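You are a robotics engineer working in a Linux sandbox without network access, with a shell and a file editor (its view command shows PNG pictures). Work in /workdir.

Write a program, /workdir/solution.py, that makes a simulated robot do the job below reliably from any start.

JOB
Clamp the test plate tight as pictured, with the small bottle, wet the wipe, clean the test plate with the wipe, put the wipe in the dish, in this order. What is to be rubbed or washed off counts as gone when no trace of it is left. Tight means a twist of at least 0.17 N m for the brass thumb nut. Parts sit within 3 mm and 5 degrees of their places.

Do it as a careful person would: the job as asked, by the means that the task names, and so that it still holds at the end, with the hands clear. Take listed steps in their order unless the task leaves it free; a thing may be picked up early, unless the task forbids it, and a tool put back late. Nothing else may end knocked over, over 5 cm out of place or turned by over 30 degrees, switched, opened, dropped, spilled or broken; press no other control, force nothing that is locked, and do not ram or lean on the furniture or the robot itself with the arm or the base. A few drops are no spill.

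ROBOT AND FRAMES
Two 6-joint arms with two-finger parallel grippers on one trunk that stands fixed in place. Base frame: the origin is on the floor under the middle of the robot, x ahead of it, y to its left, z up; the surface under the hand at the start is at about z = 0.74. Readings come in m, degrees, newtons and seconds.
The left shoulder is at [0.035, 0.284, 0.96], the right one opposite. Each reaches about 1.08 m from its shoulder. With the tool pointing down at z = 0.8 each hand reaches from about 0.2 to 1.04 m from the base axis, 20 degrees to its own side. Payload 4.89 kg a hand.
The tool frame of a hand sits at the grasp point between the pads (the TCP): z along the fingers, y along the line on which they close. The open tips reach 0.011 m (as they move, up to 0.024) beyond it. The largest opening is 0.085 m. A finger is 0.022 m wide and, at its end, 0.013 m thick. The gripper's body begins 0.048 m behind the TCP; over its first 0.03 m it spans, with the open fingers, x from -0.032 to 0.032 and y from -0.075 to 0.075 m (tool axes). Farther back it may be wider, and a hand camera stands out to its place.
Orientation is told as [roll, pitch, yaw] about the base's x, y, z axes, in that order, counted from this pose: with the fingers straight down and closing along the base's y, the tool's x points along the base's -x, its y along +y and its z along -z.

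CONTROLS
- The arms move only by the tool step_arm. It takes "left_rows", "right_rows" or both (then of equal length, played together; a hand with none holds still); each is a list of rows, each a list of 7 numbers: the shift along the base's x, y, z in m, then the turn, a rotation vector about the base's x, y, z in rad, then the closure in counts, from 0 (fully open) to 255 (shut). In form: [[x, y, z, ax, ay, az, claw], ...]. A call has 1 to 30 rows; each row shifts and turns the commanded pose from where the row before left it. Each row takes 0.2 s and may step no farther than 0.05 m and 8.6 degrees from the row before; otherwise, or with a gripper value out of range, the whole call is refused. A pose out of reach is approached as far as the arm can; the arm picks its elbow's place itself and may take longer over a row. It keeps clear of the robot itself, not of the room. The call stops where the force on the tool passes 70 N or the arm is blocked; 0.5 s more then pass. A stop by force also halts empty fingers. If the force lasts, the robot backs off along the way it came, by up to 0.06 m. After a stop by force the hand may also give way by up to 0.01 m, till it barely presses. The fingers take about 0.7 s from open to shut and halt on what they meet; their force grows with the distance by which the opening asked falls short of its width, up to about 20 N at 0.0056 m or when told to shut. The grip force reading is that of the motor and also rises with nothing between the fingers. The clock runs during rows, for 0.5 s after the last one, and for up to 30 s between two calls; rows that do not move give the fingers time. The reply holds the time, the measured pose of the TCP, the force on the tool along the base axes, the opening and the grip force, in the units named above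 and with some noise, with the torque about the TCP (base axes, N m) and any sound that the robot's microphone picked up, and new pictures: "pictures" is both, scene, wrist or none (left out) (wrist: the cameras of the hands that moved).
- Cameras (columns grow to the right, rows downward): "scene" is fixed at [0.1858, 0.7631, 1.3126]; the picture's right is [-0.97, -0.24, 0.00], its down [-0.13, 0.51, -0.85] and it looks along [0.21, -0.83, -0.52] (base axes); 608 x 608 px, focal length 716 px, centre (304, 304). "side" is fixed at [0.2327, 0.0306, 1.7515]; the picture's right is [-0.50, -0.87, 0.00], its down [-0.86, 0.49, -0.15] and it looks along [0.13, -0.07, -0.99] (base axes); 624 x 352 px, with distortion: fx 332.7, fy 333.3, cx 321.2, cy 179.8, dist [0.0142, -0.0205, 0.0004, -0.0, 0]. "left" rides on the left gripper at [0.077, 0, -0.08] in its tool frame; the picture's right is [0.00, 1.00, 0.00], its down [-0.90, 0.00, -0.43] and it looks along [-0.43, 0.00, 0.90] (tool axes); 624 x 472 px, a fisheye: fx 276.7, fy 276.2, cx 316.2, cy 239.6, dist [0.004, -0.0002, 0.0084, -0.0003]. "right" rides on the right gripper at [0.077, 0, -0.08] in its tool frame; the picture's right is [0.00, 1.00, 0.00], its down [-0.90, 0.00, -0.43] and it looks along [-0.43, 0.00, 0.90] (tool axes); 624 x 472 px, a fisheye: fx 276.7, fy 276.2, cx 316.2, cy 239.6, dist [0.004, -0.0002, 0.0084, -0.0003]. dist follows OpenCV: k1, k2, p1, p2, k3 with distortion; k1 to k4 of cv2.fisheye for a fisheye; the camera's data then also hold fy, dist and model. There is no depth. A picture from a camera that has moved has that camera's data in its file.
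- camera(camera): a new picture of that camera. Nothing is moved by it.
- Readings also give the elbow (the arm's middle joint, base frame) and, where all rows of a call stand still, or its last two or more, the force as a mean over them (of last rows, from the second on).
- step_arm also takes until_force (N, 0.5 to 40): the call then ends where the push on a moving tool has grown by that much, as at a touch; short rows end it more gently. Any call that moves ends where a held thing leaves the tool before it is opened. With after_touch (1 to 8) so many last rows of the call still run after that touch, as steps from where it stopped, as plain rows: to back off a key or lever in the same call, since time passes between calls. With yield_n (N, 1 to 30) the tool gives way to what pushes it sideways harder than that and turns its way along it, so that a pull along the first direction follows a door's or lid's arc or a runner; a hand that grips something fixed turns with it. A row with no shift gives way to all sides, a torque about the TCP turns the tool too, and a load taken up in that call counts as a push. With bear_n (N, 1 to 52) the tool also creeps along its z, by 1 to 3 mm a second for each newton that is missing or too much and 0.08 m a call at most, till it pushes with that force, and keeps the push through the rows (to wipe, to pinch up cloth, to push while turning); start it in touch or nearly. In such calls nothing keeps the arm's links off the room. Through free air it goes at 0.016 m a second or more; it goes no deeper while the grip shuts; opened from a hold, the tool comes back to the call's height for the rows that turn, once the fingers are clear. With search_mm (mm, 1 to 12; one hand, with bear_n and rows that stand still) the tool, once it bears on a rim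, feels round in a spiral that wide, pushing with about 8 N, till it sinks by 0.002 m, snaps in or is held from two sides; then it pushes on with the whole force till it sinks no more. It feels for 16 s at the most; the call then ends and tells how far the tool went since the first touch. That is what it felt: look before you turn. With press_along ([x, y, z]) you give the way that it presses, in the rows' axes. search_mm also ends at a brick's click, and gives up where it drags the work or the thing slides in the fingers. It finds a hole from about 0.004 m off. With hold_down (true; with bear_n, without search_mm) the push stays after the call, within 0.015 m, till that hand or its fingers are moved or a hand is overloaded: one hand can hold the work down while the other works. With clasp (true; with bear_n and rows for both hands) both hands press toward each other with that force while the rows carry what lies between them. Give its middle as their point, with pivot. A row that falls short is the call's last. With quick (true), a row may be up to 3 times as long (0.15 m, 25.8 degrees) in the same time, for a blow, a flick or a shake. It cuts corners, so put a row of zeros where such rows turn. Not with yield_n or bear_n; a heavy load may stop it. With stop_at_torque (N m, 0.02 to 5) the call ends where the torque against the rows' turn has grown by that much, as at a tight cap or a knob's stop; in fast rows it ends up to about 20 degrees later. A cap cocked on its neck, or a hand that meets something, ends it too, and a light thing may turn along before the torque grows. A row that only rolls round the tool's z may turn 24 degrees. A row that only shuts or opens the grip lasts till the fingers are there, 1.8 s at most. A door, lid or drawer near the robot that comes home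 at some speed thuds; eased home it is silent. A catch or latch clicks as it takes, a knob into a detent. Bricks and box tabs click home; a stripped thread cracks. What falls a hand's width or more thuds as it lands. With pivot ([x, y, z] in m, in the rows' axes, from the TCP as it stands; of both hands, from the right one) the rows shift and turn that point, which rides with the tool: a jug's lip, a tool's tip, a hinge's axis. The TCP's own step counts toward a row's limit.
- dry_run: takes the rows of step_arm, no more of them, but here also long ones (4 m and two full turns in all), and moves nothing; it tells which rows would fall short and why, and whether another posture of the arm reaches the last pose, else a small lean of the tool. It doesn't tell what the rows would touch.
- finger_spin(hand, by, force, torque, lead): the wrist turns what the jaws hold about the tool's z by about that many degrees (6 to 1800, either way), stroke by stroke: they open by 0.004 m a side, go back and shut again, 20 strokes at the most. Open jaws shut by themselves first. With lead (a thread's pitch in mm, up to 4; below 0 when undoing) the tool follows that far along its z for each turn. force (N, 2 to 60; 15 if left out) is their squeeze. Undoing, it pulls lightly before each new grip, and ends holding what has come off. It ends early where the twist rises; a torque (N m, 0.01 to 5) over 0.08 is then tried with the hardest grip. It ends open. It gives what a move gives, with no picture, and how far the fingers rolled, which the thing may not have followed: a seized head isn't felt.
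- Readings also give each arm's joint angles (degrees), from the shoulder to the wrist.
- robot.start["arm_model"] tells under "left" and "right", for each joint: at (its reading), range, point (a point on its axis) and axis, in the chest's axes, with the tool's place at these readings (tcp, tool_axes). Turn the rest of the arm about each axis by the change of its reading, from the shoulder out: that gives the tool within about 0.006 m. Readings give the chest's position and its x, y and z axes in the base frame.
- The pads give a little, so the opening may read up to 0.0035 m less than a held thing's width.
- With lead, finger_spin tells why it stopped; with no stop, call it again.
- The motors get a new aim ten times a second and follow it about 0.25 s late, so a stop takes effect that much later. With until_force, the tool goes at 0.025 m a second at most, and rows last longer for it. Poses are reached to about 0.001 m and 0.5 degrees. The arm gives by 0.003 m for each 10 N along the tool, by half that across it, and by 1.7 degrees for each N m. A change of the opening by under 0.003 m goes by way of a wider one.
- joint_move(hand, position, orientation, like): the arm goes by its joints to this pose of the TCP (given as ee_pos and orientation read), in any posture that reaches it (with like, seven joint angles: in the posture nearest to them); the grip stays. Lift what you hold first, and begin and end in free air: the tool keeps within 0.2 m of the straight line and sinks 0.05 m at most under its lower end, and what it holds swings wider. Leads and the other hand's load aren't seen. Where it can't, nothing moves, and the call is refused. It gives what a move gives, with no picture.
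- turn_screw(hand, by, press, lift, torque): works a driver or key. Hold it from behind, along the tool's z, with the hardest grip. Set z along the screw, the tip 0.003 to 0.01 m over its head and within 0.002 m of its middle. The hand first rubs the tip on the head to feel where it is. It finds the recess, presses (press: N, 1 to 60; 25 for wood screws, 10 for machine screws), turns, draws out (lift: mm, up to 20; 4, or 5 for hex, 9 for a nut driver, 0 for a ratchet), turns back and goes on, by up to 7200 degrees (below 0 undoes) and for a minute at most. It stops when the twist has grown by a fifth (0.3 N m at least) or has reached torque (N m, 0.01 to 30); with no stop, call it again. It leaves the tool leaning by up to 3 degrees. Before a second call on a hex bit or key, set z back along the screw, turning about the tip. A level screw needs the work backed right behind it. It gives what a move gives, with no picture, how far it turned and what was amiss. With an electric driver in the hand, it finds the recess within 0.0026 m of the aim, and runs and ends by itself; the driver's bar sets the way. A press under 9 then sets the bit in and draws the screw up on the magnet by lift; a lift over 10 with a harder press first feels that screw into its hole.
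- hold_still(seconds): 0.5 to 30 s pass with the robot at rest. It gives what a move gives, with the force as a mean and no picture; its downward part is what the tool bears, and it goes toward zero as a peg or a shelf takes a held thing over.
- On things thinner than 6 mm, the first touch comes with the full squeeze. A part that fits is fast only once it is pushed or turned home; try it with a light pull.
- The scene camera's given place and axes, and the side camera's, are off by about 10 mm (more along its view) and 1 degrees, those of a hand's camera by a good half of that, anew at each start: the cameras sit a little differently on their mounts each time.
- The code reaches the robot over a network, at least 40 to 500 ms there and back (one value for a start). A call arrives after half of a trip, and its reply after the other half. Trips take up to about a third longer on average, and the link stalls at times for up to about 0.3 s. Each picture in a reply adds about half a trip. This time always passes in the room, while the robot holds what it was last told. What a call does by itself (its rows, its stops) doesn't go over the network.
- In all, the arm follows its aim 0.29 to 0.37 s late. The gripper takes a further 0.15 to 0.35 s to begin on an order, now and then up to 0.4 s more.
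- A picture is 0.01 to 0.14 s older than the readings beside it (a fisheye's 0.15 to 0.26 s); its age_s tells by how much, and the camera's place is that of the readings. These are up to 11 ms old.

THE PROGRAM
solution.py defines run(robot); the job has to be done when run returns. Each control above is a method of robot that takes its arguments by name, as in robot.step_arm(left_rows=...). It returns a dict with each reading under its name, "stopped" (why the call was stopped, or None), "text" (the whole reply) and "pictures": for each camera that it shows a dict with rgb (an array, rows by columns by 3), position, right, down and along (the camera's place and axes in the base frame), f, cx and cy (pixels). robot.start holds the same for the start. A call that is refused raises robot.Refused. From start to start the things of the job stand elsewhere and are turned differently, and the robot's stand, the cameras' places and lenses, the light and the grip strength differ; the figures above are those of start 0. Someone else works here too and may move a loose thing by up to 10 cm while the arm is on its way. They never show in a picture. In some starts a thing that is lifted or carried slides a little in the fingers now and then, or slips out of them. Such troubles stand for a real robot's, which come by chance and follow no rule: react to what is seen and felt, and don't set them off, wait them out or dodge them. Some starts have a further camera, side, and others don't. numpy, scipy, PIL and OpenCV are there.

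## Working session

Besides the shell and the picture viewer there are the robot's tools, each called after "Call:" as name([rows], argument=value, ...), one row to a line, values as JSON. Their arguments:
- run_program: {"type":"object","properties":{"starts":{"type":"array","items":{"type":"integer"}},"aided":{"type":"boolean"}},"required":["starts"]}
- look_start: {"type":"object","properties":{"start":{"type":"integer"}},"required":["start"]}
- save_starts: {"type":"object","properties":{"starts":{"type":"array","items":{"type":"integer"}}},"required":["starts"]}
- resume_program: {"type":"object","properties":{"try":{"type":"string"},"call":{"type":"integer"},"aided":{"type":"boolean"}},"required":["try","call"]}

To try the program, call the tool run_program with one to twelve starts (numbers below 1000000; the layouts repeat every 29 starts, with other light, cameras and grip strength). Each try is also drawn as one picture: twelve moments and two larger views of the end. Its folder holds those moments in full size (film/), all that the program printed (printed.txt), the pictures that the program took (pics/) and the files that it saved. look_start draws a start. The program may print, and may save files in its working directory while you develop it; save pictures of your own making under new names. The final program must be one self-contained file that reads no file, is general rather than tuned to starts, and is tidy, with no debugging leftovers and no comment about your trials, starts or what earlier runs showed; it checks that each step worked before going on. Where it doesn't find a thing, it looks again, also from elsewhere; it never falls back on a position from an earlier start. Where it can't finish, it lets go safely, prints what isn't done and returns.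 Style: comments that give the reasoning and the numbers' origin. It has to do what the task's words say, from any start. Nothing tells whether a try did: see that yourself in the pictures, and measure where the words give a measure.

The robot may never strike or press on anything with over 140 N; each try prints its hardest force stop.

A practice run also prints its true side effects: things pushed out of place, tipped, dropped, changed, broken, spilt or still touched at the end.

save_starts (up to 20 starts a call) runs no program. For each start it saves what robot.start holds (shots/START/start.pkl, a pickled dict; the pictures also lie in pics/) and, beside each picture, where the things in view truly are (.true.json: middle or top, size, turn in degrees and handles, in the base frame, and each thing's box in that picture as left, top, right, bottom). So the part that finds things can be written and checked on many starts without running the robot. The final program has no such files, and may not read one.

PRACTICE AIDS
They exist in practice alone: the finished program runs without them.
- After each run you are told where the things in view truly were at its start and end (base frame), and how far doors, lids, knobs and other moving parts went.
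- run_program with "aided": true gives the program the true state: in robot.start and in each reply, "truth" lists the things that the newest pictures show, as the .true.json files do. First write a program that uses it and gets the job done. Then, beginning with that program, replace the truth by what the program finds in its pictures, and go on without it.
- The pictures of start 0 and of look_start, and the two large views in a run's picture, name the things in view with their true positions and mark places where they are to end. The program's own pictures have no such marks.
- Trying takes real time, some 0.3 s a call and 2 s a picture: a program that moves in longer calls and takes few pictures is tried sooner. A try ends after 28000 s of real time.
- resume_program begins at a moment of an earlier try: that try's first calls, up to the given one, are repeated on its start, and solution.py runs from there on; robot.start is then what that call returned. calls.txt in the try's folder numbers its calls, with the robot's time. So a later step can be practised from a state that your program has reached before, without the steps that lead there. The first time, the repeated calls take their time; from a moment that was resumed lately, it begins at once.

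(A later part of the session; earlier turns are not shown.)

```bash
cd /workdir; for s in 1 2 8 27; do echo == $s; awk '/LET GO nut/{f=1} f' runs/063_start$s/dbg.txt | grep -v "line up\|refused\|DBG place\|red bar" | sed 's/DBG //; s/  */ /g; s/np.float64//; s/array//' | cut -c1-130 | head -75; done
```

```text
== 1
[111 p37 273s] Trouble: LET GO nut at row 10/11
[122 p41 296s] examine nut upright q=0.75 (([ 0.4656, 0.0076, 0.7566, -0.0996, -0. ]), (0.0))
[122 p41 296s] truth nut upright tilt 0 [0.014 0.058 0.024] err [-0. -0. 0.]
[123 p41 296s] plan nut left pick [ 0.466 0.008 0.787 29.9 -0. ] put [ 0.506 0.01 0.806 119.9 -0. ] open 0.037
[125 p42 308s] check nut q=0.97 moved [0.7 0.1 0. ] 0.00
[126 p43 310s] check nut q=0.93 moved [ 0.1 -0.1 0. ] 0.00
[131 p44 318s] hold nut q=0.95 reach 0.003 [ -0.5 0.2 -29.1] [-29.6 -0.21] roll 0.24 op 0.0248 f 26.2
[132 p45 323s] hold nut q=0.95 reach 0.003 [ -0.7 -0.2 -29.1] [-29.6 -0.21] roll 0.24 op 0.0248 f 25.6
[140 p45 333s] thread nut try 0 touched True sunk 1.0 at [ 0.08 -0.39 6.4 ] yaw -0.10 F [0.3, 0.6, 0.2]
[141 p45 354s] spin torque asked 400.0 3 [ 0.5063 0.0102 0.804 -100.5005 -0.1 ] 0.1
[143 p46 362s] nut q=0.97 [0.2 0.15 5.26]
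[149 p47 372s] check bottle q=0.86 moved [ 1.6 -0.1 0. ] -4.00
[157 p47 385s] plan bottle right [ 0.524 -0.333 0.868 73.9 -60. ] [ 0.634 -0.266 0.828 73.9 -60. ]
[158 p48 389s] cap 1.00 0.00
[161 p48 395s] squeeze 112 5.0 26.3
[162 p48 396s] squeeze 114 7.9 26.3
[163 p48 397s] squeeze 116 10.4 26.3
[164 p48 399s] squeeze 118 13.0 26.3
[164 p48 399s] grasp 118 0.0491 13.0
[172 p49 414s] check bottle q=0.91 moved [-0.4 0.1 0. ] 0.00
[173 p49 414s] plan nut right pick [ 0.471 -0.256 0.77 -165.1 -0. ] put [ 0.506 -0.11 0.806 179.9 -0. ] open 0.037
[175 p50 426s] check nut q=0.67 moved [-0.1 0.7 0. ] 0.00
[176 p51 427s] check nut q=0.97 moved [-0.6 -0.4 0. ] 0.00
[181 p52 436s] hold nut q=0.94 reach 0.003 [ -0.1 -0.3 -31.2] [165.3 0.12] roll 0.07 op 0.0243 f 25.4
[185 p52 445s] Trouble: LET GO nut at row 20/59
[186 p52 446s] heard thud, thud
[196 p56 467s] examine nut upright q=0.58 None
[196 p56 467s] truth nut upright tilt 0 [0.054 0.06 0.042] err None
[207 p59 490s] examine nut upright q=0.58 None
[207 p59 490s] truth nut upright tilt 0 [0.054 0.06 0.042] err None
[213 p62 505s] examine nut upright q=0.58 None
[213 p62 505s] truth nut upright tilt 0 [0.054 0.06 0.042] err None
[229 p70 536s] examine nut upright q=0.58 None
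[229 p70 536s] truth nut upright tilt 0 [0.054 0.06 0.042] err None
[256 p73 560s] examine nut upright q=0.58 None
[256 p73 560s] truth nut upright tilt 0 [0.054 0.06 0.042] err None
[262 p76 574s] examine nut upright q=0.58 None
[262 p76 574s] truth nut upright tilt 0 [0.054 0.06 0.042] err None
[278 p84 605s] examine nut on its rim q=0.67 (([ 0.5061, 0.0099, 0.7696, -145.3495, -0. ]), (0.0))
[278 p84 605s] truth nut on its rim tilt 0 [0.054 0.06 0.042] err [ 0. -0. 0.]
[279 p84 605s] plan nut left pick [ 0.509 0.012 0.801 -145.349 -10. ] put [ 0.46 -0.125 0.777 -0.1 68. ] open 0.037
[280 p85 616s] check nut q=0.00 moved [0. 0. 0.] 0.00
[280 p85 616s] find nut merit 0.55 None
[280 p85 616s] Trouble: the nut is not where it was
[289 p89 637s] examine nut upright q=0.58 None
[289 p89 637s] truth nut upright tilt 0 [0.054 0.06 0.042] err None
[295 p92 655s] examine nut upright q=0.58 None
[295 p92 655s] truth nut upright tilt 0 [0.054 0.06 0.042] err None
[296 p92 655s] Trouble: the left hand has no clear way
[313 p100 691s] examine nut on its rim q=0.73 (([ 0.5055, 0.0103, 0.7696, 152.8662, -0. ]), (0.0))
[313 p100 691s] truth nut on its rim tilt 0 [0.054 0.06 0.042] err [-1. 0. 0.]
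[315 p100 701s] plan nut right pick [ 0.505 0.01 0.802 152.866 -0. ] put [ 0.442 0.044 0.773 89.9 78. ] open 0.037
[316 p101 707s] check nut q=0.00 moved [0. 0. 0.] 0.00
[316 p101 707s] find nut merit 0.55 None
[316 p101 707s] Trouble: the nut is not where it was
[316 p101 707s] FAILED right
[325 p105 728s] examine nut on its rim q=0.67 (([ 0.5032, 0.0087, 0.7696, -168.0268, -0. ]), (0.0))
[325 p105 728s] truth nut on its rim tilt 0 [0.054 0.06 0.042] err [-3. -1. 0.]
[372 p116 840s] heard snap
[374 p116 843s] press height 0.1 F [-0.4, -0.1, -0.2]
[379 p117 856s] cpu 178
== 2
[148 p46 352s] Trouble: LET GO nut at row 14/35
[159 p50 374s] examine nut on its head q=0.86 (([ 0.5379, -0.0142, 0.74 , -0.0612, -0. ]), (0.0))
[159 p50 374s] truth nut on its head tilt 180 [0.186 0.037 0.007] err [-0. -0. 0.]
[162 p51 383s] check bottle q=0.92 moved [-1.4 -0.1 0. ] 0.00
[163 p51 383s] plan bottle left [ 0.599 0.049 0.868 -108.061 -60. ] [ 0.582 0.096 0.828 -108.061 -60. ]
[164 p52 393s] cap 0.98 0.00
[167 p52 400s] squeeze 112 7.6 44.2
[168 p52 401s] squeeze 114 7.1 44.2
[169 p52 403s] squeeze 116 11.9 44.2
[170 p52 404s] squeeze 118 16.6 44.2
[171 p52 405s] squeeze 120 17.0 44.2
[172 p52 407s] squeeze 122 21.4 44.2
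[172 p52 407s] grasp 122 0.0486 21.4
[180 p53 423s] check bottle q=0.94 moved [0.8 0. 0. ] 0.00
[181 p53 423s] plan nut left pick [ 0.535 -0.012 0.767 -45.061 -10. ] put [ 0.356 -0.14 0.777 -45.061 68. ] open 0.037
[182 p54 430s] check nut q=0.97 moved [0.9 0.1 0. ] 0.00
[183 p55 432s] check nut q=0.97 moved [ 0.2 -0.2 0. ] 0.00
[188 p56 440s] hold nut q=0.92 reach 0.003 [ -0.8 0.1 -26.8] [44.6 7.05] roll 6.90 op 0.0239 f 43.6
[192 p56 449s] Trouble: the left hand fell short
[193 p56 449s] plan nut left pick [ 0.343 -0.127 0.789 44.939 -2.069] put [ 0.357 0.039 0.777 44.939 68. ] open 0.037
[194 p57 456s] check nut q=0.32 moved [ 1.7 -1.8 -0. ] 0.00
[194 p57 456s] find nut merit 0.55 None
[194 p57 456s] Trouble: the nut is not where it was
[202 p61 476s] examine nut on its head q=0.94 (([ 0.5931, 0.2015, 0.744 , -0.0612, -0. ]), (0.0))
[202 p61 476s] truth nut on its head tilt 0 [0.241 0.253 0.007] err [ 0. -0. 4.]
[203 p61 476s] plan nut left pick [ 0.59 0.204 0.771 -45.061 -10. ] put [ 0.362 -0.125 0.777 -0.061 68. ] open 0.037
[204 p62 485s] check nut q=0.00 moved [0. 0. 0.] 0.00
[204 p62 485s] find nut merit 0.55 None
[204 p62 485s] Trouble: the nut is not where it was
[204 p62 485s] FAILED left
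[214 p66 510s] examine nut on its head q=0.93 (([ 0.5923, 0.2016, 0.744 , -0.0612, -0. ]), (0.0))
[214 p66 510s] truth nut on its head tilt 0 [0.241 0.253 0.007] err [-1. -0. 4.]
[216 p66 510s] plan nut left pick [ 0.589 0.202 0.771 -0.061 -10. ] put [ 0.362 -0.125 0.777 -0.061 68. ] open 0.037
[217 p67 527s] check nut q=0.00 moved [0. 0. 0.] 0.00
[217 p67 527s] find nut merit 0.55 None
[217 p67 527s] Trouble: the nut is not where it was
[228 p71 550s] examine nut upright q=0.70 (([ 0.5924, 0.2027, 0.744 , -0.0612, -0. ]), (0.0))
[228 p71 550s] truth nut upright tilt 0 [0.241 0.253 0.007] err [-1. 1. 4.]
[229 p71 550s] plan nut left pick [ 0.592 0.203 0.774 -60.061 -0. ] put [ 0.406 -0.111 0.806 44.939 -0. ] open 0.037
[231 p72 564s] check nut q=0.00 moved [0. 0. 0.] 0.00
[231 p72 564s] find nut merit 0.55 None
[231 p72 564s] Trouble: the nut is not where it was
[240 p76 586s] examine nut on its head q=0.92 (([ 0.5923, 0.2015, 0.744 , -0.0612, -0. ]), (0.0))
[240 p76 586s] truth nut on its head tilt 0 [0.241 0.253 0.007] err [-1. -0. 4.]
[242 p76 586s] plan nut left pick [ 0.588 0.202 0.771 -0.061 -10. ] put [ 0.362 -0.125 0.777 -0.061 68. ] open 0.037
[243 p77 602s] check nut q=0.00 moved [0. 0. 0.] 0.00
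[243 p77 602s] find nut merit 0.55 None
[243 p77 602s] Trouble: the nut is not where it was
[253 p81 626s] examine nut upright q=0.67 (([ 0.5929, 0.2027, 0.74 , -0.0612, -0. ]), (0.0))
[253 p81 626s] truth nut upright tilt 0 [0.241 0.252 0.007] err [-0. 1. 0.]
[254 p81 626s] plan nut right pick [ 0.593 0.201 0.77 -45.061 -0. ] put [ 0.406 -0.11 0.806 134.977 -0. ] open 0.037
[255 p82 638s] check nut q=0.00 moved [0. 0. 0.] 0.00
[255 p82 638s] find nut merit 0.55 None
[255 p82 638s] Trouble: the nut is not where it was
[255 p82 638s] FAILED right
[265 p86 659s] examine nut upright q=0.72 (([ 0.5935, 0.2035, 0.744 , -0.0225, -0. ]), (0.0))
[265 p86 659s] truth nut upright tilt 0 [0.241 0.252 0.007] err [0. 1. 4.]
[309 p98 760s] heard snap
[316 p98 774s] press height 0.4 F [-0.2, -0.5, 0.2]
[321 p99 784s] cpu 191
== 8
[116 p39 280s] Trouble: LET GO nut at row 9/30
[127 p43 301s] examine nut on its rim q=0.93 (([ 0.5743, -0.0538, 0.74 , -124.8844, -0. ]), (0.0))
[127 p43 301s] truth nut on its rim tilt 90 [0.171 0.095 0.013] err [ 1. 1. -1.]
[128 p43 301s] plan nut left pick [ 0.581 -0.044 0.769 -124.884 -35. ] put [ 0.392 -0.088 0.784 -90.142 43. ] open 0.037
[129 p44 312s] check nut q=0.94 moved [ 0.3 -0.1 0. ] 2.31
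[130 p45 313s] check nut q=0.47 moved [ 1.1 -0.3 0. ] 0.41
[130 p45 313s] find nut merit 0.55 None
[130 p45 313s] Trouble: the nut is not where it was
[140 p49 338s] examine nut on its rim q=0.86 (([ 0.5746, -0.0538, 0.74 , -125.6585, -0. ]), (0.0))
[140 p49 338s] truth nut on its rim tilt 90 [0.171 0.095 0.013] err [ 2. 1. -1.]
[141 p49 338s] plan nut left pick [ 0.581 -0.044 0.769 -125.659 -35. ] put [ 0.402 -0.084 0.784 -45.142 43. ] open 0.037
[142 p50 349s] check nut q=0.94 moved [ 0.2 -0.1 0. ] 1.26
[143 p51 351s] check nut q=0.61 moved [0.8 0.1 0. ] 0.61
[148 p52 359s] hold nut q=0.56 reach 0.008 [ -5.6 0.6 -33.5] [-0.22 36.85] roll 0.53 op 0.025 f 29.9
[161 p56 390s] examine nut upright q=0.98 (([ 0.3946, -0.0792, 0.7566, -0.1418, -0. ]), (0.0))
[161 p56 390s] truth nut upright tilt 0 [-0.008 0.071 0.024] err [ 1. -0. 0.]
[162 p56 390s] plan nut left pick [ 0.395 -0.079 0.787 -135.142 -0. ] put [ 0.456 -0.09 0.806 119.858 -0. ] open 0.037
[163 p57 398s] check nut q=0.81 moved [-0.3 0.1 0. ] 0.00
[164 p58 400s] check nut q=0.97 moved [0.2 0.1 0. ] 0.00
[169 p59 408s] hold nut q=0.95 reach 0.003 [ 1. 0.3 -29.9] [134.76 -0.07] roll -0.21 op 0.0246 f 29.7
[171 p60 419s] hold nut q=0.82 reach 0.003 [ -1. 0.1 -29.9] [134.76 -0.07] roll -0.21 op 0.0239 f 29.9
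[174 p60 423s] thread nut try 0 touched True sunk -1.7 at [ 0.52 -0.48 9.1 ] yaw -0.06 F [0.5, -0.5, -0.1]
[175 p60 444s] spin torque asked 400.0 3 [ 0.4558 -0.0909 0.8073 -99.9997 -0.1 ] 0.0
[177 p61 452s] nut q=0.97 [-0.28 -0.09 5.56]
[180 p61 455s] plan nut left pick [ 0.6 0.028 0.771 -0.142 -10. ] put [ 0.412 -0.225 0.777 -0.142 68. ] open 0.037
[191 p64 484s] Trouble: the left hand fell short
[191 p64 484s] FAILED upset
[192 p64 484s] plan nut left pick [ 0.394 -0.226 0.789 89.858 -2.069] put [ 0.412 -0.225 0.777 -0.142 68. ] open 0.037
[193 p65 492s] check nut q=0.49 moved [1.4 2.1 0. ] 0.00
[193 p65 492s] find nut merit 0.55 None
[193 p65 492s] Trouble: the nut is not where it was
[204 p69 526s] examine nut on its rim q=0.71 (([ 0.3937, -0.2234, 0.7566, 179.9743, -0. ]), (0.0))
[204 p69 526s] truth nut on its rim tilt 90 [-0.01 -0.073 0.029] err [ 2. -0. 0.]
[206 p69 539s] plan nut right pick [ 0.394 -0.223 0.789 179.974 -0. ] put [ 0.392 -0.055 0.773 89.858 78. ] open 0.037
[207 p70 545s] check nut q=0.94 moved [-0.3 -0.3 0. ] 1.01
[208 p71 547s] check nut q=0.47 moved [0.1 0.4 0. ] -0.21
[208 p71 547s] find nut merit 0.55 None
[208 p71 547s] Trouble: the nut is not where it was
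[219 p75 584s] examine nut on its rim q=0.63 (([ 0.3938, -0.2239, 0.7566, 179.6796, -0. ]), (0.0))
[219 p75 584s] truth nut on its rim tilt 90 [-0.011 -0.073 0.029] err [ 2. -1. 0.]
[220 p75 584s] plan nut right pick [ 0.397 -0.224 0.788 179.68 -10. ] put [ 0.406 -0.238 0.777 -44.86 68. ] open 0.037
[221 p76 594s] check nut q=0.94 moved [ 0.3 -0.4 0. ] 1.41
[222 p77 596s] check nut q=0.47 moved [0.1 0.3 0. ] -0.46
[222 p77 596s] find nut merit 0.55 None
[222 p77 596s] Trouble: the nut is not where it was
[233 p81 629s] examine nut on its rim q=0.69 (([ 0.3939, -0.2225, 0.7573, 179.2146, -0.0045]), (2.4))
[233 p81 629s] truth nut on its rim tilt 90 [-0.011 -0.073 0.029] err [ 2. -0. 1.]
[234 p81 629s] plan nut right pick [ 0.397 -0.223 0.789 179.215 -9.996] put [ 0.411 -0.225 0.777 0.14 68. ] open 0.037
[236 p82 644s] check nut q=0.94 moved [-0.1 0.1 -0. ] 2.28
[237 p83 646s] check nut q=0.88 moved [-0.1 -0.2 -0. ] -0.06
[242 p84 654s] hold nut q=0.00 FAILED
[242 p84 654s] Trouble: the nut is not in the fingers as it should be
[242 p84 654s] FAILED right
[256 p88 687s] examine nut on its rim q=0.69 (([ 0.3931, -0.2212, 0.7566, 2.7697, -0. ]), (0.0))
[256 p88 687s] truth nut on its rim tilt 90 [-0.012 -0.072 0.029] err [2. 1. 0.]
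[295 p99 782s] heard snap
[302 p99 795s] press height 1.3 F [0.5, 0.0, 0.2]
[306 p100 802s] cpu 185
== 27
[122 p41 281s] Trouble: LET GO nut at row 25/32
[134 p45 310s] examine nut on its rim q=0.65 (([ 0.8529, -0.0249, 0.74 , 179.8768, -0. ]), (0.0))
[134 p45 310s] truth nut on its rim tilt 42 [0.2 0.026 0.01 ] err [ 1. -1. 2.]
[135 p45 310s] plan nut right pick [ 0.853 -0.025 0.772 179.877 -0. ] put [ 0.642 0.007 0.778 -89.966 62. ] open 0.037
[136 p46 326s] check nut q=0.57 moved [0.8 0.5 0. ] 2.07
[137 p47 328s] check nut q=0.47 moved [-0. -0.1 0. ] -4.33
[137 p47 328s] find nut merit 0.55 None
[137 p47 328s] Trouble: the nut is not where it was
[149 p51 373s] examine nut upright q=0.66 (([ 0.854 , -0.0248, 0.744 , 0.0343, -0. ]), (0.0))
[149 p51 373s] truth nut upright tilt 42 [0.2 0.026 0.01 ] err [ 2. -1. 1.]
[150 p51 373s] plan nut right pick [ 0.854 -0.025 0.774 -134.966 -0. ] put [ 0.706 0.01 0.806 45.034 -0. ] open 0.037
[151 p52 382s] check nut q=0.76 moved [-0.1 0.2 0. ] 0.00
[152 p53 384s] check nut q=0.52 moved [0.1 0.2 0. ] 0.00
[157 p54 392s] hold nut q=0.32 FAILED
[157 p54 392s] Trouble: the nut is not in the fingers as it should be
[169 p58 414s] examine nut upright q=0.74 (([ 0.6455, -0.3235, 0.744 , 0.0343, -0. ]), (0.0))
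[169 p58 414s] truth nut upright tilt 0 [-0.007 -0.274 0.007] err [1. 0. 4.]
[170 p58 414s] plan nut right pick [ 0.646 -0.324 0.774 60.034 -0. ] put [ 0.706 0.01 0.806 105.034 -0. ] open 0.037
[172 p59 427s] check nut q=0.00 moved [0. 0. 0.] 0.00
[172 p59 427s] find nut merit 0.55 None
[172 p59 427s] Trouble: the nut is not where it was
[172 p59 427s] FAILED left
[181 p63 445s] examine nut on its rim q=0.82 (([ 0.8554, -0.0328, 0.74 , 133.0328, -0. ]), (0.0))
[181 p63 445s] truth nut on its rim tilt 90 [0.202 0.019 0.013] err [ 1. -2. -1.]
[182 p63 445s] plan nut right pick [ 0.858 -0.035 0.772 133.033 -10. ] put [ 0.631 0.036 0.781 135.034 52. ] open 0.037
[183 p64 458s] check nut q=0.94 moved [-0.1 -0. 0. ] 0.20
[184 p65 460s] check nut q=0.89 moved [0.7 0. 0. ] -0.40
[189 p66 468s] hold nut q=0.00 FAILED
[189 p66 468s] Trouble: the nut is not in the fingers as it should be
[201 p70 491s] examine nut upright q=0.85 (([ 0.6454, -0.3236, 0.74 , 0.0343, -0. ]), (0.0))
[201 p70 491s] truth nut upright tilt 0 [-0.007 -0.274 0.007] err [0. 0. 0.]
[202 p70 491s] plan nut right pick [ 0.645 -0.324 0.77 75.034 -0. ] put [ 0.706 -0.11 0.806 45.034 -0. ] open 0.037
[203 p71 497s] check nut q=0.00 moved [0. 0. 0.] 0.00
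[203 p71 497s] find nut merit 0.55 None
[203 p71 497s] Trouble: the nut is not where it was
[212 p75 518s] examine nut on its rim q=0.70 (([ 0.8575, -0.0317, 0.7411, 133.7538, 1.0393]), (2.7))
[212 p75 518s] truth nut on its rim tilt 90 [0.204 0.02 0.013] err [ 1. -2. 1.]
[213 p75 518s] plan nut right pick [ 0.859 -0.034 0.773 133.754 -8.951] put [ 0.631 -0.114 0.781 135.034 52. ] open 0.037
[214 p76 535s] check nut q=0.94 moved [-0.4 -0.2 0. ] -1.29
[215 p77 537s] check nut q=0.94 moved [ 0.1 -0.1 0. ] 0.43
[220 p78 545s] hold nut q=0.00 FAILED
[220 p78 545s] Trouble: the nut is not in the fingers as it should be
[233 p82 577s] examine nut upright q=0.92 (([ 0.6447, -0.3233, 0.744 , 0.0343, -0. ]), (0.0))
[233 p82 577s] truth nut upright tilt 0 [-0.007 -0.274 0.007] err [-0. 1. 4.]
[234 p82 577s] plan nut right pick [ 0.645 -0.324 0.77 119.822 -0. ] put [ 0.706 -0.11 0.806 150.034 -0. ] open 0.037
[236 p83 590s] check nut q=0.00 moved [0. 0. 0.] 0.00
[236 p83 590s] find nut merit 0.55 None
[236 p83 590s] Trouble: the nut is not where it was
[236 p83 590s] FAILED right
[245 p87 607s] examine nut on its rim q=0.63 (([ 0.8544, -0.0346, 0.74 , 131.0284, -0. ]), (0.0))
[245 p87 607s] truth nut on its rim tilt 90 [0.2 0.017 0.012] err [ 2. -2. 0.]
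[297 p103 744s] push on from 2.8
[298 p103 746s] heard snap
[305 p103 762s] press height 0.2 F [-0.7, -0.2, 0.0]
[309 p104 770s] cpu 212
```

```bash
cd /workdir; for s in 0 36 98 104; do echo == $s; awk '/LET GO nut/{f=1} f' runs/063_start$s/dbg.txt | grep -v "line up\|refused\|DBG place\|red bar\|squeeze\|find nut" | sed 's/DBG //; s/  */ /g; s/np.float64//; s/array//' | cut -c1-120 | head -48; done; echo; echo == 0; grep -v "line up\|refused" runs/063_start0/dbg.txt | sed 's/DBG //; s/  */ /g; s/np.float64//; s/array//' | cut -c1-130 | sed -n 24,75p
```

```text
== 0
== 36
[114 p38 268s] Trouble: LET GO nut at row 21/32
[125 p42 288s] examine nut on its head q=0.95 (([ 0.6436, -0.0167, 0.74 , -0.1224, -0. ]), (0.0))
[125 p42 288s] truth nut on its head tilt 180 [0.191 0.035 0.007] err [ 1. -1. 0.]
[126 p42 288s] plan nut left pick [ 0.641 -0.019 0.767 44.878 -10. ] put [ 0.457 0.039 0.777 44.878 68. ] open 0.037
[127 p43 299s] check nut q=0.97 moved [0.2 0.1 0. ] 0.00
[128 p44 301s] check nut q=0.00 moved [0. 0. 0.] 0.00
[128 p44 301s] Trouble: the nut is not where it was
[130 p44 303s] plan nut left pick [ 0.599 0.029 0.767 -0.122 -10. ] put [ 0.462 -0.126 0.777 -0.122 68. ] open 0.037
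[131 p45 308s] check nut q=0.97 moved [-0.7 0.1 0. ] 0.00
[132 p46 310s] check nut q=0.97 moved [ 0.3 -0.1 0. ] 0.00
[137 p47 318s] hold nut q=0.83 reach 0.003 [ -1.7 0. -27.1] [-0.22 10.2 ] roll -0.14 op 0.025 f 45.3
[150 p51 346s] examine nut on its rim q=0.86 (([ 0.448 , -0.1286, 0.7566, -4.8802, -0. ]), (0.0))
[150 p51 346s] truth nut on its rim tilt 90 [-0.002 -0.078 0.029] err [-2. -1. 0.]
[151 p51 346s] plan nut left pick [ 0.445 -0.128 0.788 -4.88 -10. ] put [ 0.456 0.038 0.777 44.878 68. ] open 0.037
[152 p52 354s] check nut q=0.76 moved [0.6 0.2 0. ] -2.54
[153 p53 356s] check nut q=0.47 moved [0.2 0.1 0. ] -1.09
[153 p53 356s] Trouble: the nut is not where it was
[163 p57 378s] examine nut on its rim q=0.73 (([ 0.4484, -0.1285, 0.7566, -4.4099, -0. ]), (0.0))
[163 p57 378s] truth nut on its rim tilt 90 [-0.002 -0.078 0.029] err [-2. -1. 0.]
[165 p57 388s] plan nut right pick [ 0.445 -0.128 0.788 -4.41 -10. ] put [ 0.461 0.024 0.777 -0.122 68. ] open 0.037
[166 p58 392s] check nut q=0.94 moved [-0.2 0.2 0. ] -2.23
[167 p59 394s] check nut q=0.47 moved [0.3 0.5 0. ] -2.78
[167 p59 394s] Trouble: the nut is not where it was
[167 p59 394s] FAILED left
[177 p63 419s] examine nut on its rim q=0.72 (([ 0.4476, -0.1285, 0.7579, -4.1548, 0.5015]), (1.2))
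[177 p63 419s] truth nut on its rim tilt 90 [-0.002 -0.078 0.029] err [-2. -1. 1.]
[178 p63 419s] plan nut right pick [ 0.448 -0.129 0.79 -4.155 0.501] put [ 0.442 0.044 0.773 90.095 78. ] open 0.037
[179 p64 430s] check nut q=0.94 moved [ 0.1 -0.1 0. ] -2.28
[180 p65 432s] check nut q=0.47 moved [-0.2 -0.4 -0. ] 0.99
[180 p65 432s] Trouble: the nut is not where it was
[189 p69 455s] examine nut on its rim q=0.72 (([ 0.4471, -0.1292, 0.7588, -4.1481, 2.766 ]), (3.2))
[189 p69 455s] truth nut on its rim tilt 90 [-0.002 -0.078 0.029] err [-2. -1. 2.]
[190 p69 455s] plan nut right pick [ 0.445 -0.129 0.791 -4.148 -7.23 ] put [ 0.461 0.025 0.777 0.095 68. ] open 0.037
[192 p70 470s] check nut q=0.94 moved [-0.3 0.2 -0. ] -1.24
[193 p71 472s] check nut q=0.59 moved [-0. 0.4 -0. ] -2.02
[198 p72 480s] hold nut q=0.00 FAILED
[198 p72 480s] Trouble: the nut is not in the fingers as it should be
[211 p76 508s] examine nut on its rim q=0.76 (([ 0.4501, -0.1249, 0.7566, -6.7239, -0. ]), (0.0))
[211 p76 508s] truth nut on its rim tilt 90 [-0. -0.075 0.029] err [-2. 0. 0.]
[212 p76 508s] plan nut right pick [ 0.447 -0.125 0.788 -6.724 -10. ] put [ 0.461 0.025 0.777 0.095 68. ] open 0.037
[214 p77 523s] check nut q=0.53 moved [0.4 0.5 0. ] -0.59
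[215 p78 525s] check nut q=0.47 moved [-0.1 -0.1 0. ] -2.64
[215 p78 525s] Trouble: the nut is not where it was
[226 p82 556s] examine nut on its rim q=0.82 (([ 0.4504, -0.1251, 0.7566, -4.7571, -0. ]), (0.0))
[226 p82 556s] truth nut on its rim tilt 90 [-0. -0.075 0.029] err [-2. -0. 0.]
[227 p82 556s] plan nut left pick [ 0.447 -0.125 0.788 -4.757 -10. ] put [ 0.461 0.024 0.777 -0.122 68. ] open 0.037
[228 p83 565s] check nut q=0.71 moved [0.3 0.3 0. ] -3.51
[229 p84 567s] check nut q=0.47 moved [0.4 0.5 0. ] -2.88
== 98
[281 p41 1087s] Trouble: LET GO nut at row 20/30
[292 p45 1110s] examine nut upright q=0.80 (([ 0.5901, 0.1188, 0.74 , -0.1001, -0. ]), (0.0))
[292 p45 1110s] truth nut upright tilt 0 [0.237 0.17 0.007] err [ 0. -0. 0.]
[293 p45 1110s] plan nut left pick [ 0.591 0.119 0.77 -165.1 -0. ] put [ 0.407 0.01 0.806 59.9 -0. ] open 0.037
[294 p46 1122s] check nut q=0.00 moved [0. 0. 0.] 0.00
[294 p46 1122s] Trouble: the nut is not where it was
[305 p50 1157s] examine nut on its rim q=0.95 (([ 0.382 , 0.3135, 0.74 , -152.5518, -0. ]), (0.0))
[305 p50 1157s] truth nut on its rim tilt 90 [0.027 0.363 0.013] err [ 2. 1. -1.]
[306 p50 1157s] plan nut left pick [ 0.385 0.315 0.772 -152.552 -10. ] put [ 0.361 -0.125 0.777 -0.1 68. ] open 0.037
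[307 p51 1167s] check nut q=0.94 moved [0.1 0.1 0. ] 0.90
[308 p52 1169s] check nut q=0.59 moved [0.6 0.4 0. ] -1.47
[313 p53 1178s] hold nut q=0.00 FAILED
[313 p53 1178s] Trouble: the nut is not in the fingers as it should be
[330 p57 1238s] examine nut on its rim q=0.85 (([ 0.3825, 0.3133, 0.74 , -148.1245, -0. ]), (0.0))
[330 p57 1238s] truth nut on its rim tilt 90 [0.028 0.363 0.012] err [1. 0. 0.]
[331 p57 1238s] plan nut left pick [ 0.385 0.315 0.772 -148.124 -10. ] put [ 0.361 -0.125 0.777 -0.1 68. ] open 0.037
[332 p58 1248s] check nut q=0.94 moved [-0. -0.2 0. ] -2.60
[333 p59 1250s] check nut q=0.47 moved [-0.1 0.5 0. ] -2.20
[333 p59 1250s] Trouble: the nut is not where it was
[333 p59 1250s] FAILED left
[334 p59 1254s] TIME UP
[336 p59 1261s] cpu 199
== 104
[138 p38 405s] Trouble: LET GO nut at row 7/12
[150 p42 438s] examine nut upright q=0.70 (([ 0.4615, 0.1168, 0.7459, -2.6015, 40.3979]), (41.3))
[150 p42 438s] truth nut upright tilt 42 [0.115 0.115 0.01 ] err [-1. 1. 2.]
[151 p42 438s] plan nut right pick [ 0.481 0.115 0.769 -2.602 40.398] put [ 0.406 0.06 0.806 -179.997 -0. ] open 0.037
[152 p43 448s] check nut q=0.97 moved [ 0.7 -0.1 -0. ] 0.00
[153 p44 450s] check nut q=0.97 moved [ 0.1 -0.3 0. ] 0.00
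[158 p45 460s] hold nut q=0.81 reach 0.003 [ -1. 0.1 -29.7] [ 0.3 -0. ] roll 0.14 op 0.0252 f 43.1
[160 p46 470s] hold nut q=0.94 reach 0.003 [ -0.6 -0.1 -29.7] [ 0.3 -0. ] roll 0.14 op 0.0252 f 42.7
[163 p46 475s] thread nut try 0 touched True sunk 0.0 at [-0.32 0.05 7.38] yaw 0.20 F [-1.3, 1.1, 0.4]
[164 p46 497s] spin torque asked 400.0 3 [ 0.4061 0.06 0.8053 -39.9 -0. ] 0.0
[166 p47 505s] nut q=0.97 [ 0.14 -0.13 5.07]
[169 p47 508s] plan nut right pick [ 0.386 -0.164 0.77 -105.087 -0. ] put [ 0.406 -0.06 0.806 -179.997 -0. ] open 0.037
[171 p48 522s] check nut q=0.97 moved [0.3 0.1 0. ] 0.00
[172 p49 524s] check nut q=0.00 moved [0. 0. 0.] 0.00
[172 p49 524s] Trouble: the nut is not where it was
[182 p53 546s] examine nut upright q=0.98 (([ 0.4458, -0.2385, 0.74 , 0.0025, -0. ]), (0.0))
[182 p53 546s] truth nut upright tilt 0 [ 0.094 -0.239 0.007] err [-0. 0. 0.]
[185 p54 558s] check bottle q=0.89 moved [ 1. -0.4 0. ] -8.00
[186 p54 558s] plan bottle right [ 0.558 -0.291 0.868 109.913 -60. ] [ 0.549 -0.226 0.828 109.913 -60. ]
[188 p55 572s] cap 0.96 0.00
[196 p55 587s] grasp 122 0.0493 21.2
[204 p56 604s] check bottle q=0.92 moved [ 0.3 -1. 0. ] 4.00
[205 p56 604s] plan nut right pick [ 0.446 -0.239 0.77 150.003 -0. ] put [ 0.406 -0.06 0.806 165.003 -0. ] open 0.037
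[206 p57 611s] check nut q=0.71 moved [ 0. -0.1 0. ] 0.00
[207 p58 613s] check nut q=0.97 moved [0.2 0.1 0. ] 0.00
[212 p59 624s] hold nut q=0.95 reach 0.003 [ 0.8 -0.3 -30.1] [-149.9 -0.31] roll -0.06 op 0.0244 f 43.2
[216 p59 632s] Trouble: LET GO nut at row 11/14
[227 p63 656s] examine nut upright q=0.58 None
[227 p63 656s] truth nut upright tilt 66 [ 0.069 -0.068 0.041] err None
[234 p66 680s] examine nut upright q=0.58 None
[234 p66 680s] truth nut upright tilt 0 [0.054 0.06 0.042] err None
[240 p69 696s] examine nut upright q=0.58 None
[240 p69 696s] truth nut upright tilt 0 [0.054 0.06 0.042] err None
[256 p77 733s] examine nut upright q=0.58 None
[256 p77 733s] truth nut upright tilt 66 [ 0.069 -0.068 0.041] err None
[262 p80 752s] examine nut upright q=0.58 None
[262 p80 752s] truth nut upright tilt 0 [0.054 0.06 0.042] err None
[319 p81 772s] Trouble: no place to look from
[335 p89 824s] examine nut upright q=0.58 None
[335 p89 824s] truth nut upright tilt 66 [ 0.069 -0.068 0.041] err None
[343 p92 857s] examine nut upright q=0.58 None
[343 p92 857s] truth nut upright tilt 0 [0.054 0.06 0.042] err None
[387 p93 887s] Trouble: no place to look from
[387 p93 887s] FAILED right
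[417 p103 988s] heard snap
[424 p103 1004s] press height 0.1 F [0.6, -0.2, 0.4]
[428 p104 1012s] cpu 193

== 0
[87 p21 367s] check plate q=0.08 moved [ 0.8 -0.1 0. ] 1.10
[87 p21 367s] find plate merit 0.79 [ 0.3317 0.2112 0.74 88.6375 -0. ]
[87 p21 367s] wedge 0.0000
[89 p21 378s] plan plate right pick [ 0.257 0.213 0.768 88.638 -0. ] put [ 0.427 -0.05 0.784 -90.085 -0. ] open 0.013
[90 p22 384s] check plate q=0.98 moved [0.7 0.2 0. ] -0.03
[91 p23 386s] check plate q=0.98 moved [0.4 0.1 0. ] 0.02
[96 p24 395s] hold plate q=0.97 reach 0.003 [ -1.6 -74.4 -28.3] [-0.14 0.18] roll 0.07 op 0.0008 f 12.2
[98 p25 404s] hold plate q=0.97 reach 0.003 [ -2.2 -74.4 -31.4] [-0.11 -0. ] roll 0.29 op 0.0008 f 12.7
[107 p25 422s] thread plate try 0 touched True sunk 21.4 at [-0.52 54.22 -0.42] yaw -0.16 F [0.6, -0.7, 0.3]
[112 p26 431s] check plate q=0.97 moved [-0.8 0.1 0. ] -0.23
[113 p26 431s] plan silver bar right pick [ 0.458 0.247 0.77 82.581 -0. ] put [ 0.406 -0.05 0.786 89.947 -0. ] open 0.034
[114 p27 439s] check silver bar q=0.98 moved [0.6 0. 0. ] -0.10
[115 p28 441s] check silver bar q=0.00 moved [0. 0. 0.] 0.00
[115 p28 441s] find silver bar merit 0.66 [ 0.3918 0.2412 0.74 86.727 -0. ]
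[115 p28 441s] Trouble: the silver bar is not where it was
[117 p28 446s] plan silver bar right pick [ 0.392 0.241 0.77 86.727 -0. ] put [ 0.406 -0.05 0.786 89.947 -0. ] open 0.034
[118 p29 450s] check silver bar q=0.00 moved [3.6 6.7 0. ] 0.78
[118 p29 450s] find silver bar merit 0.87 [ 0.363 0.2365 0.74 87.5614 -0. ]
[118 p29 450s] Trouble: the silver bar is not where it was
[119 p29 450s] plan silver bar right pick [ 0.363 0.237 0.77 -92.439 -0. ] put [ 0.406 -0.05 0.786 89.947 -0. ] open 0.034
[120 p30 460s] check silver bar q=0.98 moved [-0.5 0.1 0. ] 0.02
[121 p31 462s] check silver bar q=0.61 moved [-0.5 -0. 0. ] -0.01
[126 p32 472s] hold silver bar q=0.73 reach 0.003 [ -0.2 -0. -32.6] [179.88 0.86] roll -0.17 op 0.0219 f 19.5
[128 p33 481s] hold silver bar q=0.90 reach 0.003 [ 0.6 -0. -32.3] [179.82 0.44] roll -0.16 op 0.0219 f 19.6
[134 p33 490s] push on from 3.2
[135 p33 493s] thread silver bar try 0 touched True sunk 11.5 at [-0.4 -0.69 8.93] yaw -0.03 F [0.7, 1.1, -1.6]
[142 p33 509s] press height 0.9 F [0.1, 0.0, 0.1]
[145 p34 513s] check silver bar q=0.82 moved [-0.1 -0.2 0. ] 0.07
[146 p34 513s] plan nut right pick [ 0.568 0.025 0.77 -135.085 -0. ] put [ 0.406 0.01 0.806 179.947 -0. ] open 0.037
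[147 p35 521s] check nut q=0.81 moved [-1.2 -0.3 0. ] 0.00
[148 p36 523s] check nut q=0.97 moved [0.4 0.3 0. ] 0.00
[153 p37 532s] hold nut q=0.89 reach 0.003 [ 0.7 -0.4 -30. ] [135.11 0.21] roll 0.07 op 0.0248 f 19.8
[155 p38 546s] hold nut q=0.95 reach 0.003 [ 1.1 -0.3 -30. ] [135.11 0.21] roll 0.07 op 0.0248 f 20.0
[158 p38 550s] thread nut try 0 touched True sunk -0.6 at [ 0.24 -0.25 8. ] yaw 0.35 F [-0.3, -0.4, -0.6]
[159 p38 595s] spin None 720.0 5 [0.4054 0.0099 0.8053 0.0003 0.2 ] 0.1
[160 p39 601s] nut q=0.97 [-0.01 0.04 6.61]
[161 p39 603s] Trouble: the nut doesn't run down
[164 p40 608s] nut q=0.97 [0.1 0.19 6.18]
[166 p40 654s] spin None 720.0 5 [ 0.406 0.0099 0.8023 15.0035 -0.4 ] 0.2
[167 p41 660s] nut q=0.97 [0.07 0.11 4.48]
[169 p41 741s] spin None 1080.0 8 [ 0.4059 0.01 0.7994 -1.2031 -0.9 ] 0.1
[170 p42 748s] nut q=0.97 [0.16 0.01 1.92]
[172 p42 810s] spin the twist at the wrist rose to the torque asked for 589.0 7 [ 0.4057 0.0104 0.8031 134.2005 0.1 ] 0.0
[173 p43 813s] nut q=0.97 [0.1 0.11 1.95]
[176 p43 816s] plan nut right pick [ 0.523 -0.235 0.77 -150.085 -0. ] put [ 0.406 -0.11 0.806 44.947 -0. ] open 0.037
[178 p44 831s] check nut q=0.89 moved [-0.5 0.2 0. ] 0.00
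[179 p45 833s] check nut q=0.94 moved [ 0. -0.1 0. ] 0.00
[184 p46 843s] hold nut q=0.92 reach 0.003 [ -0.5 0.1 -30.4] [149.51 0.09] roll -0.05 op 0.0239 f 19.5
[186 p47 853s] hold nut q=0.90 reach 0.003 [ -0.2 0.4 -30.4] [149.51 0.09] roll -0.05 op 0.0239 f 19.7
[190 p47 860s] thread nut try 0 touched True sunk 0.9 at [-0.51 -0.46 6.5 ] yaw 0.05 F [-0.6, 0.2, -0.4]
[191 p47 914s] spin None 720.0 6 [ 0.4057 -0.1105 0.8052 44.8 0.3 ] 0.1
[192 p48 916s] nut q=0.97 [-0.19 0.11 5.16]
```

```bash
cd /workdir; for d in runs/05[5-9]_* runs/060_* runs/063_start0 runs/063_start91; do [ -f $d/dbg.txt ] && echo -n "$(basename $d): " && grep -E "DBG spin|DBG nut q" $d/dbg.txt | sed -E 's/.*DBG spin (the twist at the wrist rose to the torque asked for|torque asked)/T/; s/.*DBG spin None/N/; s/.*DBG spin ([a-z ,]*)/[\1]/; s/.*DBG nut q=([0-9.]+) \[ *[-0-9.]+ +[-0-9.]+ +([-0-9.]+) *\]/h\2/; s/ [0-9]+ \[.*//' | tr '\n' ' '; echo; done | grep -v ': *$' | grep -v '^$' | cut -c1-220; ls runs/063_start0; tail -5 runs/063_start0/printed.txt
```

```text
057_start59: N 720.0 h4.55 N 1080.0 h2.06 T 362.0 h0.9 N 720.0 h4.59 N 1080.0 h1.9 T 591.0 h0.48 
057_start64: N 720.0 h4.04 N 1080.0 h1.33 T 381.0 h0.25 N 720.0 h4.4 N 1070.0 h1.61 T 397.0 h0.45 
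057_start66: N 720.0 h4.18 N 1080.0 h1.21 T 380.0 h0.37 N 720.0 h4.52 N 1080.0 h1.59 T 381.0 h0.14 
057_start68: N 720.0 h4.39 N 1070.0 h1.88 T 617.0 h0.71 N 720.0 h4.65 N 1080.0 h1.77 T 412.0 h0.53 
057_start75: N 720.0 h4.8 N 1080.0 h2.15 T 382.0 h0.72 N 720.0 h4.91 N 1080.0 h2.28 T 606.0 h1.06 
057_start76: N 720.0 h4.18 N 1080.0 h1.27 T 800.0 h0.1 N 720.0 h4.3 N 1070.0 h1.13 T 628.0 h0.22 
057_start77: N 720.0 h5.22 N 1080.0 h2.07 T 559.0 h0.36 N 720.0 h4.82 N 1070.0 h2.09 T 427.0 h0.96 
057_start78: N 720.0 h4.62 N 1080.0 h1.65 T 382.0 h0.66 N 720.0 h4.51 N 1080.0 h1.58 T 371.0 h1.16 
057_start81: N 720.0 h4.33 N 1080.0 h0.77 T 382.0 h-0.21 N 720.0 h4.47 N 1080.0 h1.79 T 382.0 h0.27 
057_start83: N 720.0 h4.19 N 1070.0 h1.15 T 376.0 h0.42 N 720.0 h3.94 N 1070.0 h1.46 T 401.0 h0.42 
057_start85: N 720.0 h4.26 N 1070.0 h1.47 T 412.0 h0.38 N 720.0 h3.61 N 1080.0 h1.04 T 488.0 h0.01 
057_start86: N 720.0 h4.47 N 1080.0 h1.33 T 383.0 h-0. N 720.0 h5.27 N 1080.0 h2.04 T 392.0 h1.53 
058_start10: h-10.43 T 400.0 h5.26 
060_start102: N 720.0 h4.13 N 1070.0 h1.24 T 372.0 h0.2 [the grip shut on nothing ]200.0 h3.5 h-10.19 N 720.0 h4.66 N 1080.0 h1.97 T 428.0 h0.6 
060_start104: N 720.0 h4.29 N 1080.0 h1.42 T 360.0 h0.24 N 720.0 h4.77 N 1080.0 h1.63 T 375.0 h0.75 
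060_start112: N 720.0 h3.98 N 1070.0 h1.11 T 374.0 h0.36 N 720.0 h4.31 N 1070.0 h1.38 T 400.0 h0.25 
060_start115: N 720.0 h4.73 N 1080.0 h1.45 T 381.0 h0.76 N 720.0 h5.16 N 1070.0 h2.15 T 395.0 h1.08 
060_start87: N 720.0 h4.15 N 1080.0 h1.48 T 365.0 h0.32 N 720.0 h4.63 N 1070.0 h1.79 T 564.0 h0.56 
060_start88: N 720.0 h4.45 N 1080.0 h1.31 T 361.0 h0.2 N 720.0 h5.15 N 1080.0 h2.36 T 671.0 h0.24 
060_start89: N 720.0 h4.41 N 1080.0 h1.52 T 359.0 h0.58 N 720.0 h4.78 N 1080.0 h1.64 T 380.0 h0.73 
060_start90: N 720.0 h4.58 N 1070.0 h1.67 T 373.0 h0.6 N 720.0 h4.85 N 1080.0 h1.86 T 382.0 h0.84 
060_start91: N 720.0 h4.87 N 1080.0 h1.77 N 722.0 h0.34 T 454.0 h0.25 N 720.0 h5.45 N 1080.0 h2.62 N 970.0 h0.54 N 548.0 h0.48 N 720.0 h0.71 h0.91 N 720.0 h0.58 N 960.0 h0.7 T 871.0 h0.48 
060_start92: N 720.0 h4.53 N 1080.0 h1.56 T 381.0 h0.61 N 720.0 h5. N 1070.0 h2. T 448.0 h1.06 
060_start93: N 720.0 h4.79 N 1080.0 h1.42 T 381.0 h0.48 N 720.0 h4.85 N 1070.0 h1.73 T 484.0 h0.54 
060_start98: h3.5 h3.5 
063_start0: N 720.0 h6.61 h6.18 N 720.0 h4.48 N 1080.0 h1.92 T 589.0 h1.95 N 720.0 h5.16 N 1070.0 h1.82 T 609.0 h1.35 
063_start91: N 720.0 h4.39 N 1080.0 h1.45 N 901.0 h0.19 T 34.0 h0.45 N 720.0 h4.65 N 1080.0 h1.65 T 394.0 h0.31 
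calls.txt
dbg.txt
film
film.png
fits.pkl
pics
printed.txt
solution.py
[115 441s] Trouble: the silver bar is not where it was
[118 450s] Trouble: the silver bar is not where it was
[161 603s] Trouble: the nut doesn't run down
```

```bash
cd /workdir; sed -n '188,193p' runs/063_start2/calls.txt | cut -c1-400; sed -n '187,192p' runs/063_start8/calls.txt | cut -c1-400; ls runs/063_start104/pics | tail -40 | tr '\n' ' '; cat dev/pp.py
```

```text
188 440.3 s step_arm
189 443.7 s step_arm
190 446.3 s step_arm
191 447.9 s step_arm
192 449.1 s step_arm
193 451.8 s dry_run
187 475.5 s step_arm
188 478.8 s step_arm
189 481.2 s step_arm
190 482.6 s step_arm
191 483.9 s step_arm
192 487.4 s dry_run
370_right.json 370_right.png 373_right.json 373_right.png 375_right.json 375_right.png 377_right.json 377_right.png 379_right.json 379_right.png 381_right.json 381_right.png 384_right.json 384_right.png 388_right.json 388_right.png 391_right.json 391_right.png 435_right.json 435_right.png 436_right.json 436_right.png 441_right.json 441_right.png 448_right.json 448_right.png 450_right.json 450_right.png 452_right.json 452_right.png 455_right.json 455_right.png 456_right.json 456_right.png 461_right.json 461_right.png 462_right.json 462_right.png 474_right.json 474_right.png import glob,sys
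from PIL import Image
import numpy as np
# pp.py run n n n ... : montage of the program's pictures by their number
P=[p for p in sorted(glob.glob(f'/workdir/runs/{sys.argv[1]}/pics/*.png')) if '/000_' not in p]
I=[np.array(Image.open(P[int(i)-1]).convert('RGB')) for i in sys.argv[2:]]
n=2 if len(I) in (2,4) else min(3,len(I))
while len(I)%n: I.append(0*I[0])
Image.fromarray(np.vstack([np.hstack(I[i:i+n]) for i in range(0,len(I),n)])).save('/workdir/pics/m.png')
```

```bash
cd /workdir; cat dev/u2.py dev/vv.py; ls runs/063_start104/views* runs/063_start1/views* runs/063_start27/views*; awk '/\[216/{f=1} f' runs/063_start104/dbg.txt | grep "place nut\|examine" | head -20 | cut -c1-120;  awk '/\[185/{f=1} f' runs/063_start1/dbg.txt | grep "place nut\|examine" | head -20 | cut -c1-120
```

```text
import sys,glob,time
exec(open('/workdir/dev/vv.py').read().split("if __name__")[0])
np.set_printoptions(suppress=True,precision=3,linewidth=160)
def room(d):
    r=Room.__new__(Room)
    r.base, r.plate, r.head_bar, r.tail_bar = make_base(), make_plate(), make_head_bar(), make_tail_bar()
    r.bottle, r.wipe, r.dish, r.nuts = make_bottle(), make_wipe(), make_dish(), [make_nut(), make_nut()]
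    r.things = [r.bottle, r.tail_bar, r.plate, r.dish, r.wipe, r.head_bar, *r.nuts]
    for t,F in zip(r.things,d['frames']): t.frame=F
    r.base.frame=d['base']; r.hand=H(); r.hand.load=None
    th=[t for t in r.things if t.name==d['name']]; th=[t for t in th if t.frame is None] or th
    th[0].frame=None
    return r,th[0]
if __name__=='__main__':
  for p in sys.argv[1:]:
    d=load(p); t=truth(d)
    if len(d['views'])!=3 or not t: continue
    r,th=room(d); t0=time.time()
    res=list((r.nut_fits if d['name']=='nut' else r.long_fits)(th,d['views'],d['near']))
    s=f"{p[5:]:28s}{d['name'][:6]:7s}tilt {t.get('tilt',0):3d} |"
    for posture in th.models:
        q,_,F=max((x for x in res if x[1]==posture),key=lambda x:x[0]); m=th.models[posture]
        e=(place(F,[0,0,m.size[2]/2])-t['centre'])*1e3
        s+=f" {posture[-4:]} {q:.2f} ({e[0]:.0f},{e[1]:.0f},{e[2]:.0f}) t{np.degrees(np.arccos(min(1,F[2,2]))):.0f}"+(f" y{yaw_of(F):.0f}" if 'rim' in posture else '')+" |"
    print(s,f'{time.time()-t0:.0f}s',flush=True)
import sys,pickle,numpy as np,cv2
exec(open('/workdir/solution.py').read().split('# ======== practice')[0])
class H: pass
def load(p):
    d=pickle.load(open(p,'rb')); V=[]
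    for dd,m,b in d['views']:
        v=View.__new__(View); v.__dict__.update(dd); v.rgb=v.rgb.astype(np.float32); blue=v.rgb[...,2:]; v.rgb-=ramp(blue,245,254)*np.maximum(v.rgb-blue*v.table_colour/v.table_colour[2]*(0.84,0.88,1),0); v.hand=H(); v.hand.mount,v.hand.bias=m,b; V.append(v)
    d['views']=V; return d
NAMES={'red bar':'tail clamp bar','silver bar':'head clamp bar','plate':'test plate','nut':'brass thumb nut'}
def truth(d):
    t=[t for t in d['truth'] if t.get('name',t.get('thing'))==NAMES[d['name']]]
    return min(t,key=lambda t:np.hypot(*(np.array(t['centre'][:2])-d['near'][:2,3]))) if t else None
if __name__=='__main__':
    rows=[]
    for p in sys.argv[1:]:
        d=load(p); t=truth(d); print(p,d['name'],t)
        c=np.array(t['centre']) if t else d['near'][:3,3]; row=[]
        for v in d['views']:
            u,w=v.project(c); r=130 if d['name']!='nut' else 45
            M=np.array([[210/r,0,210-u*210/r],[0,210/r,210-w*210/r]])
            row.append(cv2.warpAffine(v.rgb.astype(np.uint8),M,(420,420),flags=cv2.INTER_CUBIC))
        rows.append(np.hstack(row))
    cv2.imwrite('/workdir/pics/m.png',np.vstack(rows)[...,::-1])
runs/063_start1/views_122.pkl
runs/063_start1/views_196.pkl
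runs/063_start1/views_207.pkl
runs/063_start1/views_213.pkl
runs/063_start1/views_229.pkl
runs/063_start1/views_256.pkl
runs/063_start1/views_262.pkl
runs/063_start1/views_278.pkl
runs/063_start1/views_289.pkl
runs/063_start1/views_295.pkl
runs/063_start1/views_313.pkl
runs/063_start1/views_325.pkl
runs/063_start1/views_344.pkl
runs/063_start1/views_75.pkl
runs/063_start104/views_150.pkl
runs/063_start104/views_182.pkl
runs/063_start104/views_227.pkl
runs/063_start104/views_234.pkl
runs/063_start104/views_240.pkl
runs/063_start104/views_256.pkl
runs/063_start104/views_262.pkl
runs/063_start104/views_335.pkl
runs/063_start104/views_343.pkl
runs/063_start104/views_406.pkl
runs/063_start104/views_99.pkl
runs/063_start27/views_134.pkl
runs/063_start27/views_149.pkl
runs/063_start27/views_169.pkl
runs/063_start27/views_181.pkl
runs/063_start27/views_201.pkl
runs/063_start27/views_212.pkl
runs/063_start27/views_233.pkl
runs/063_start27/views_245.pkl
runs/063_start27/views_265.pkl
runs/063_start27/views_284.pkl
runs/063_start27/views_77.pkl
[221 p60 642s] DBG place nut 0.68 [ 0.418 -0.069  0.748  0.003 -0.   ]
[227 p63 656s] DBG examine nut upright q=0.58 None
[227 p63 656s] DBG place nut 0.25 [ 0.406  0.06   0.748  0.003 -0.   ]
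[234 p66 680s] DBG examine nut upright q=0.58 None
[234 p66 680s] DBG place nut 0.24 [ 0.391  0.081  0.748  0.003 -0.   ]
[240 p69 696s] DBG examine nut upright q=0.58 None
[250 p74 717s] DBG place nut 0.77 [ 0.424 -0.072  0.748  0.003 -0.   ]
[256 p77 733s] DBG examine nut upright q=0.58 None
[256 p77 733s] DBG place nut 0.29 [ 0.406  0.066  0.748  0.003 -0.   ]
[262 p80 752s] DBG examine nut upright q=0.58 None
[262 p80 752s] DBG place nut 0.22 [ 0.187  0.261  0.748  0.003 -0.   ]
[329 p86 809s] DBG place nut 0.76 [ 0.424 -0.069  0.748  0.003 -0.   ]
[335 p89 824s] DBG examine nut upright q=0.58 None
[335 p89 824s] DBG place nut 0.30 [ 0.406  0.069  0.748  0.003 -0.   ]
[343 p92 857s] DBG examine nut upright q=0.58 None
[343 p92 857s] DBG place nut 0.22 [ 0.244  0.393  0.748  0.003 -0.   ]
[406 p99 942s] DBG examine red bar upright q=0.83 (array([ 0.5257,  0.3073,  0.7396, 89.6105,  0.1108]), np.float64(0.9)
[190 p53 454s] DBG place nut 0.22 [ 0.627 -0.389  0.748  0.122 -0.   ]
[196 p56 467s] DBG examine nut upright q=0.58 None
[196 p56 467s] DBG place nut 0.21 [ 0.297 -0.39   0.748  0.122 -0.   ]
[207 p59 490s] DBG examine nut upright q=0.58 None
[207 p59 490s] DBG place nut 0.20 [ 0.512  0.01   0.748  0.122 -0.   ]
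[213 p62 505s] DBG examine nut upright q=0.58 None
[223 p67 523s] DBG place nut 0.32 [ 0.506  0.016  0.748  0.122 -0.   ]
[229 p70 536s] DBG examine nut upright q=0.58 None
[229 p70 536s] DBG place nut 0.25 [ 0.298  0.261  0.748  0.122 -0.   ]
[256 p73 560s] DBG examine nut upright q=0.58 None
[256 p73 560s] DBG place nut 0.20 [ 0.352  0.334  0.748  0.122 -0.   ]
[262 p76 574s] DBG examine nut upright q=0.58 None
[272 p81 591s] DBG place nut 0.12 [ 0.506  0.01   0.748 -0.1   -0.   ]
[278 p84 605s] DBG examine nut on its rim q=0.67 (array([   0.5061,    0.0099,    0.7696, -145.3495,   -0.    ]), np.flo
[278 p84 605s] DBG place nut 0.09 [ 0.271 -0.413  0.748 -0.1   -0.   ]
[278 p84 605s] DBG place nut 0.03 [ 0.63   0.391  0.748 -0.1   -0.   ]
[283 p86 625s] DBG place nut 0.26 [ 0.512  0.013  0.748 -0.1   -0.   ]
[289 p89 637s] DBG examine nut upright q=0.58 None
[289 p89 637s] DBG place nut 0.21 [ 0.35  -0.2    0.748 -0.1   -0.   ]
[295 p92 655s] DBG examine nut upright q=0.58 None
```

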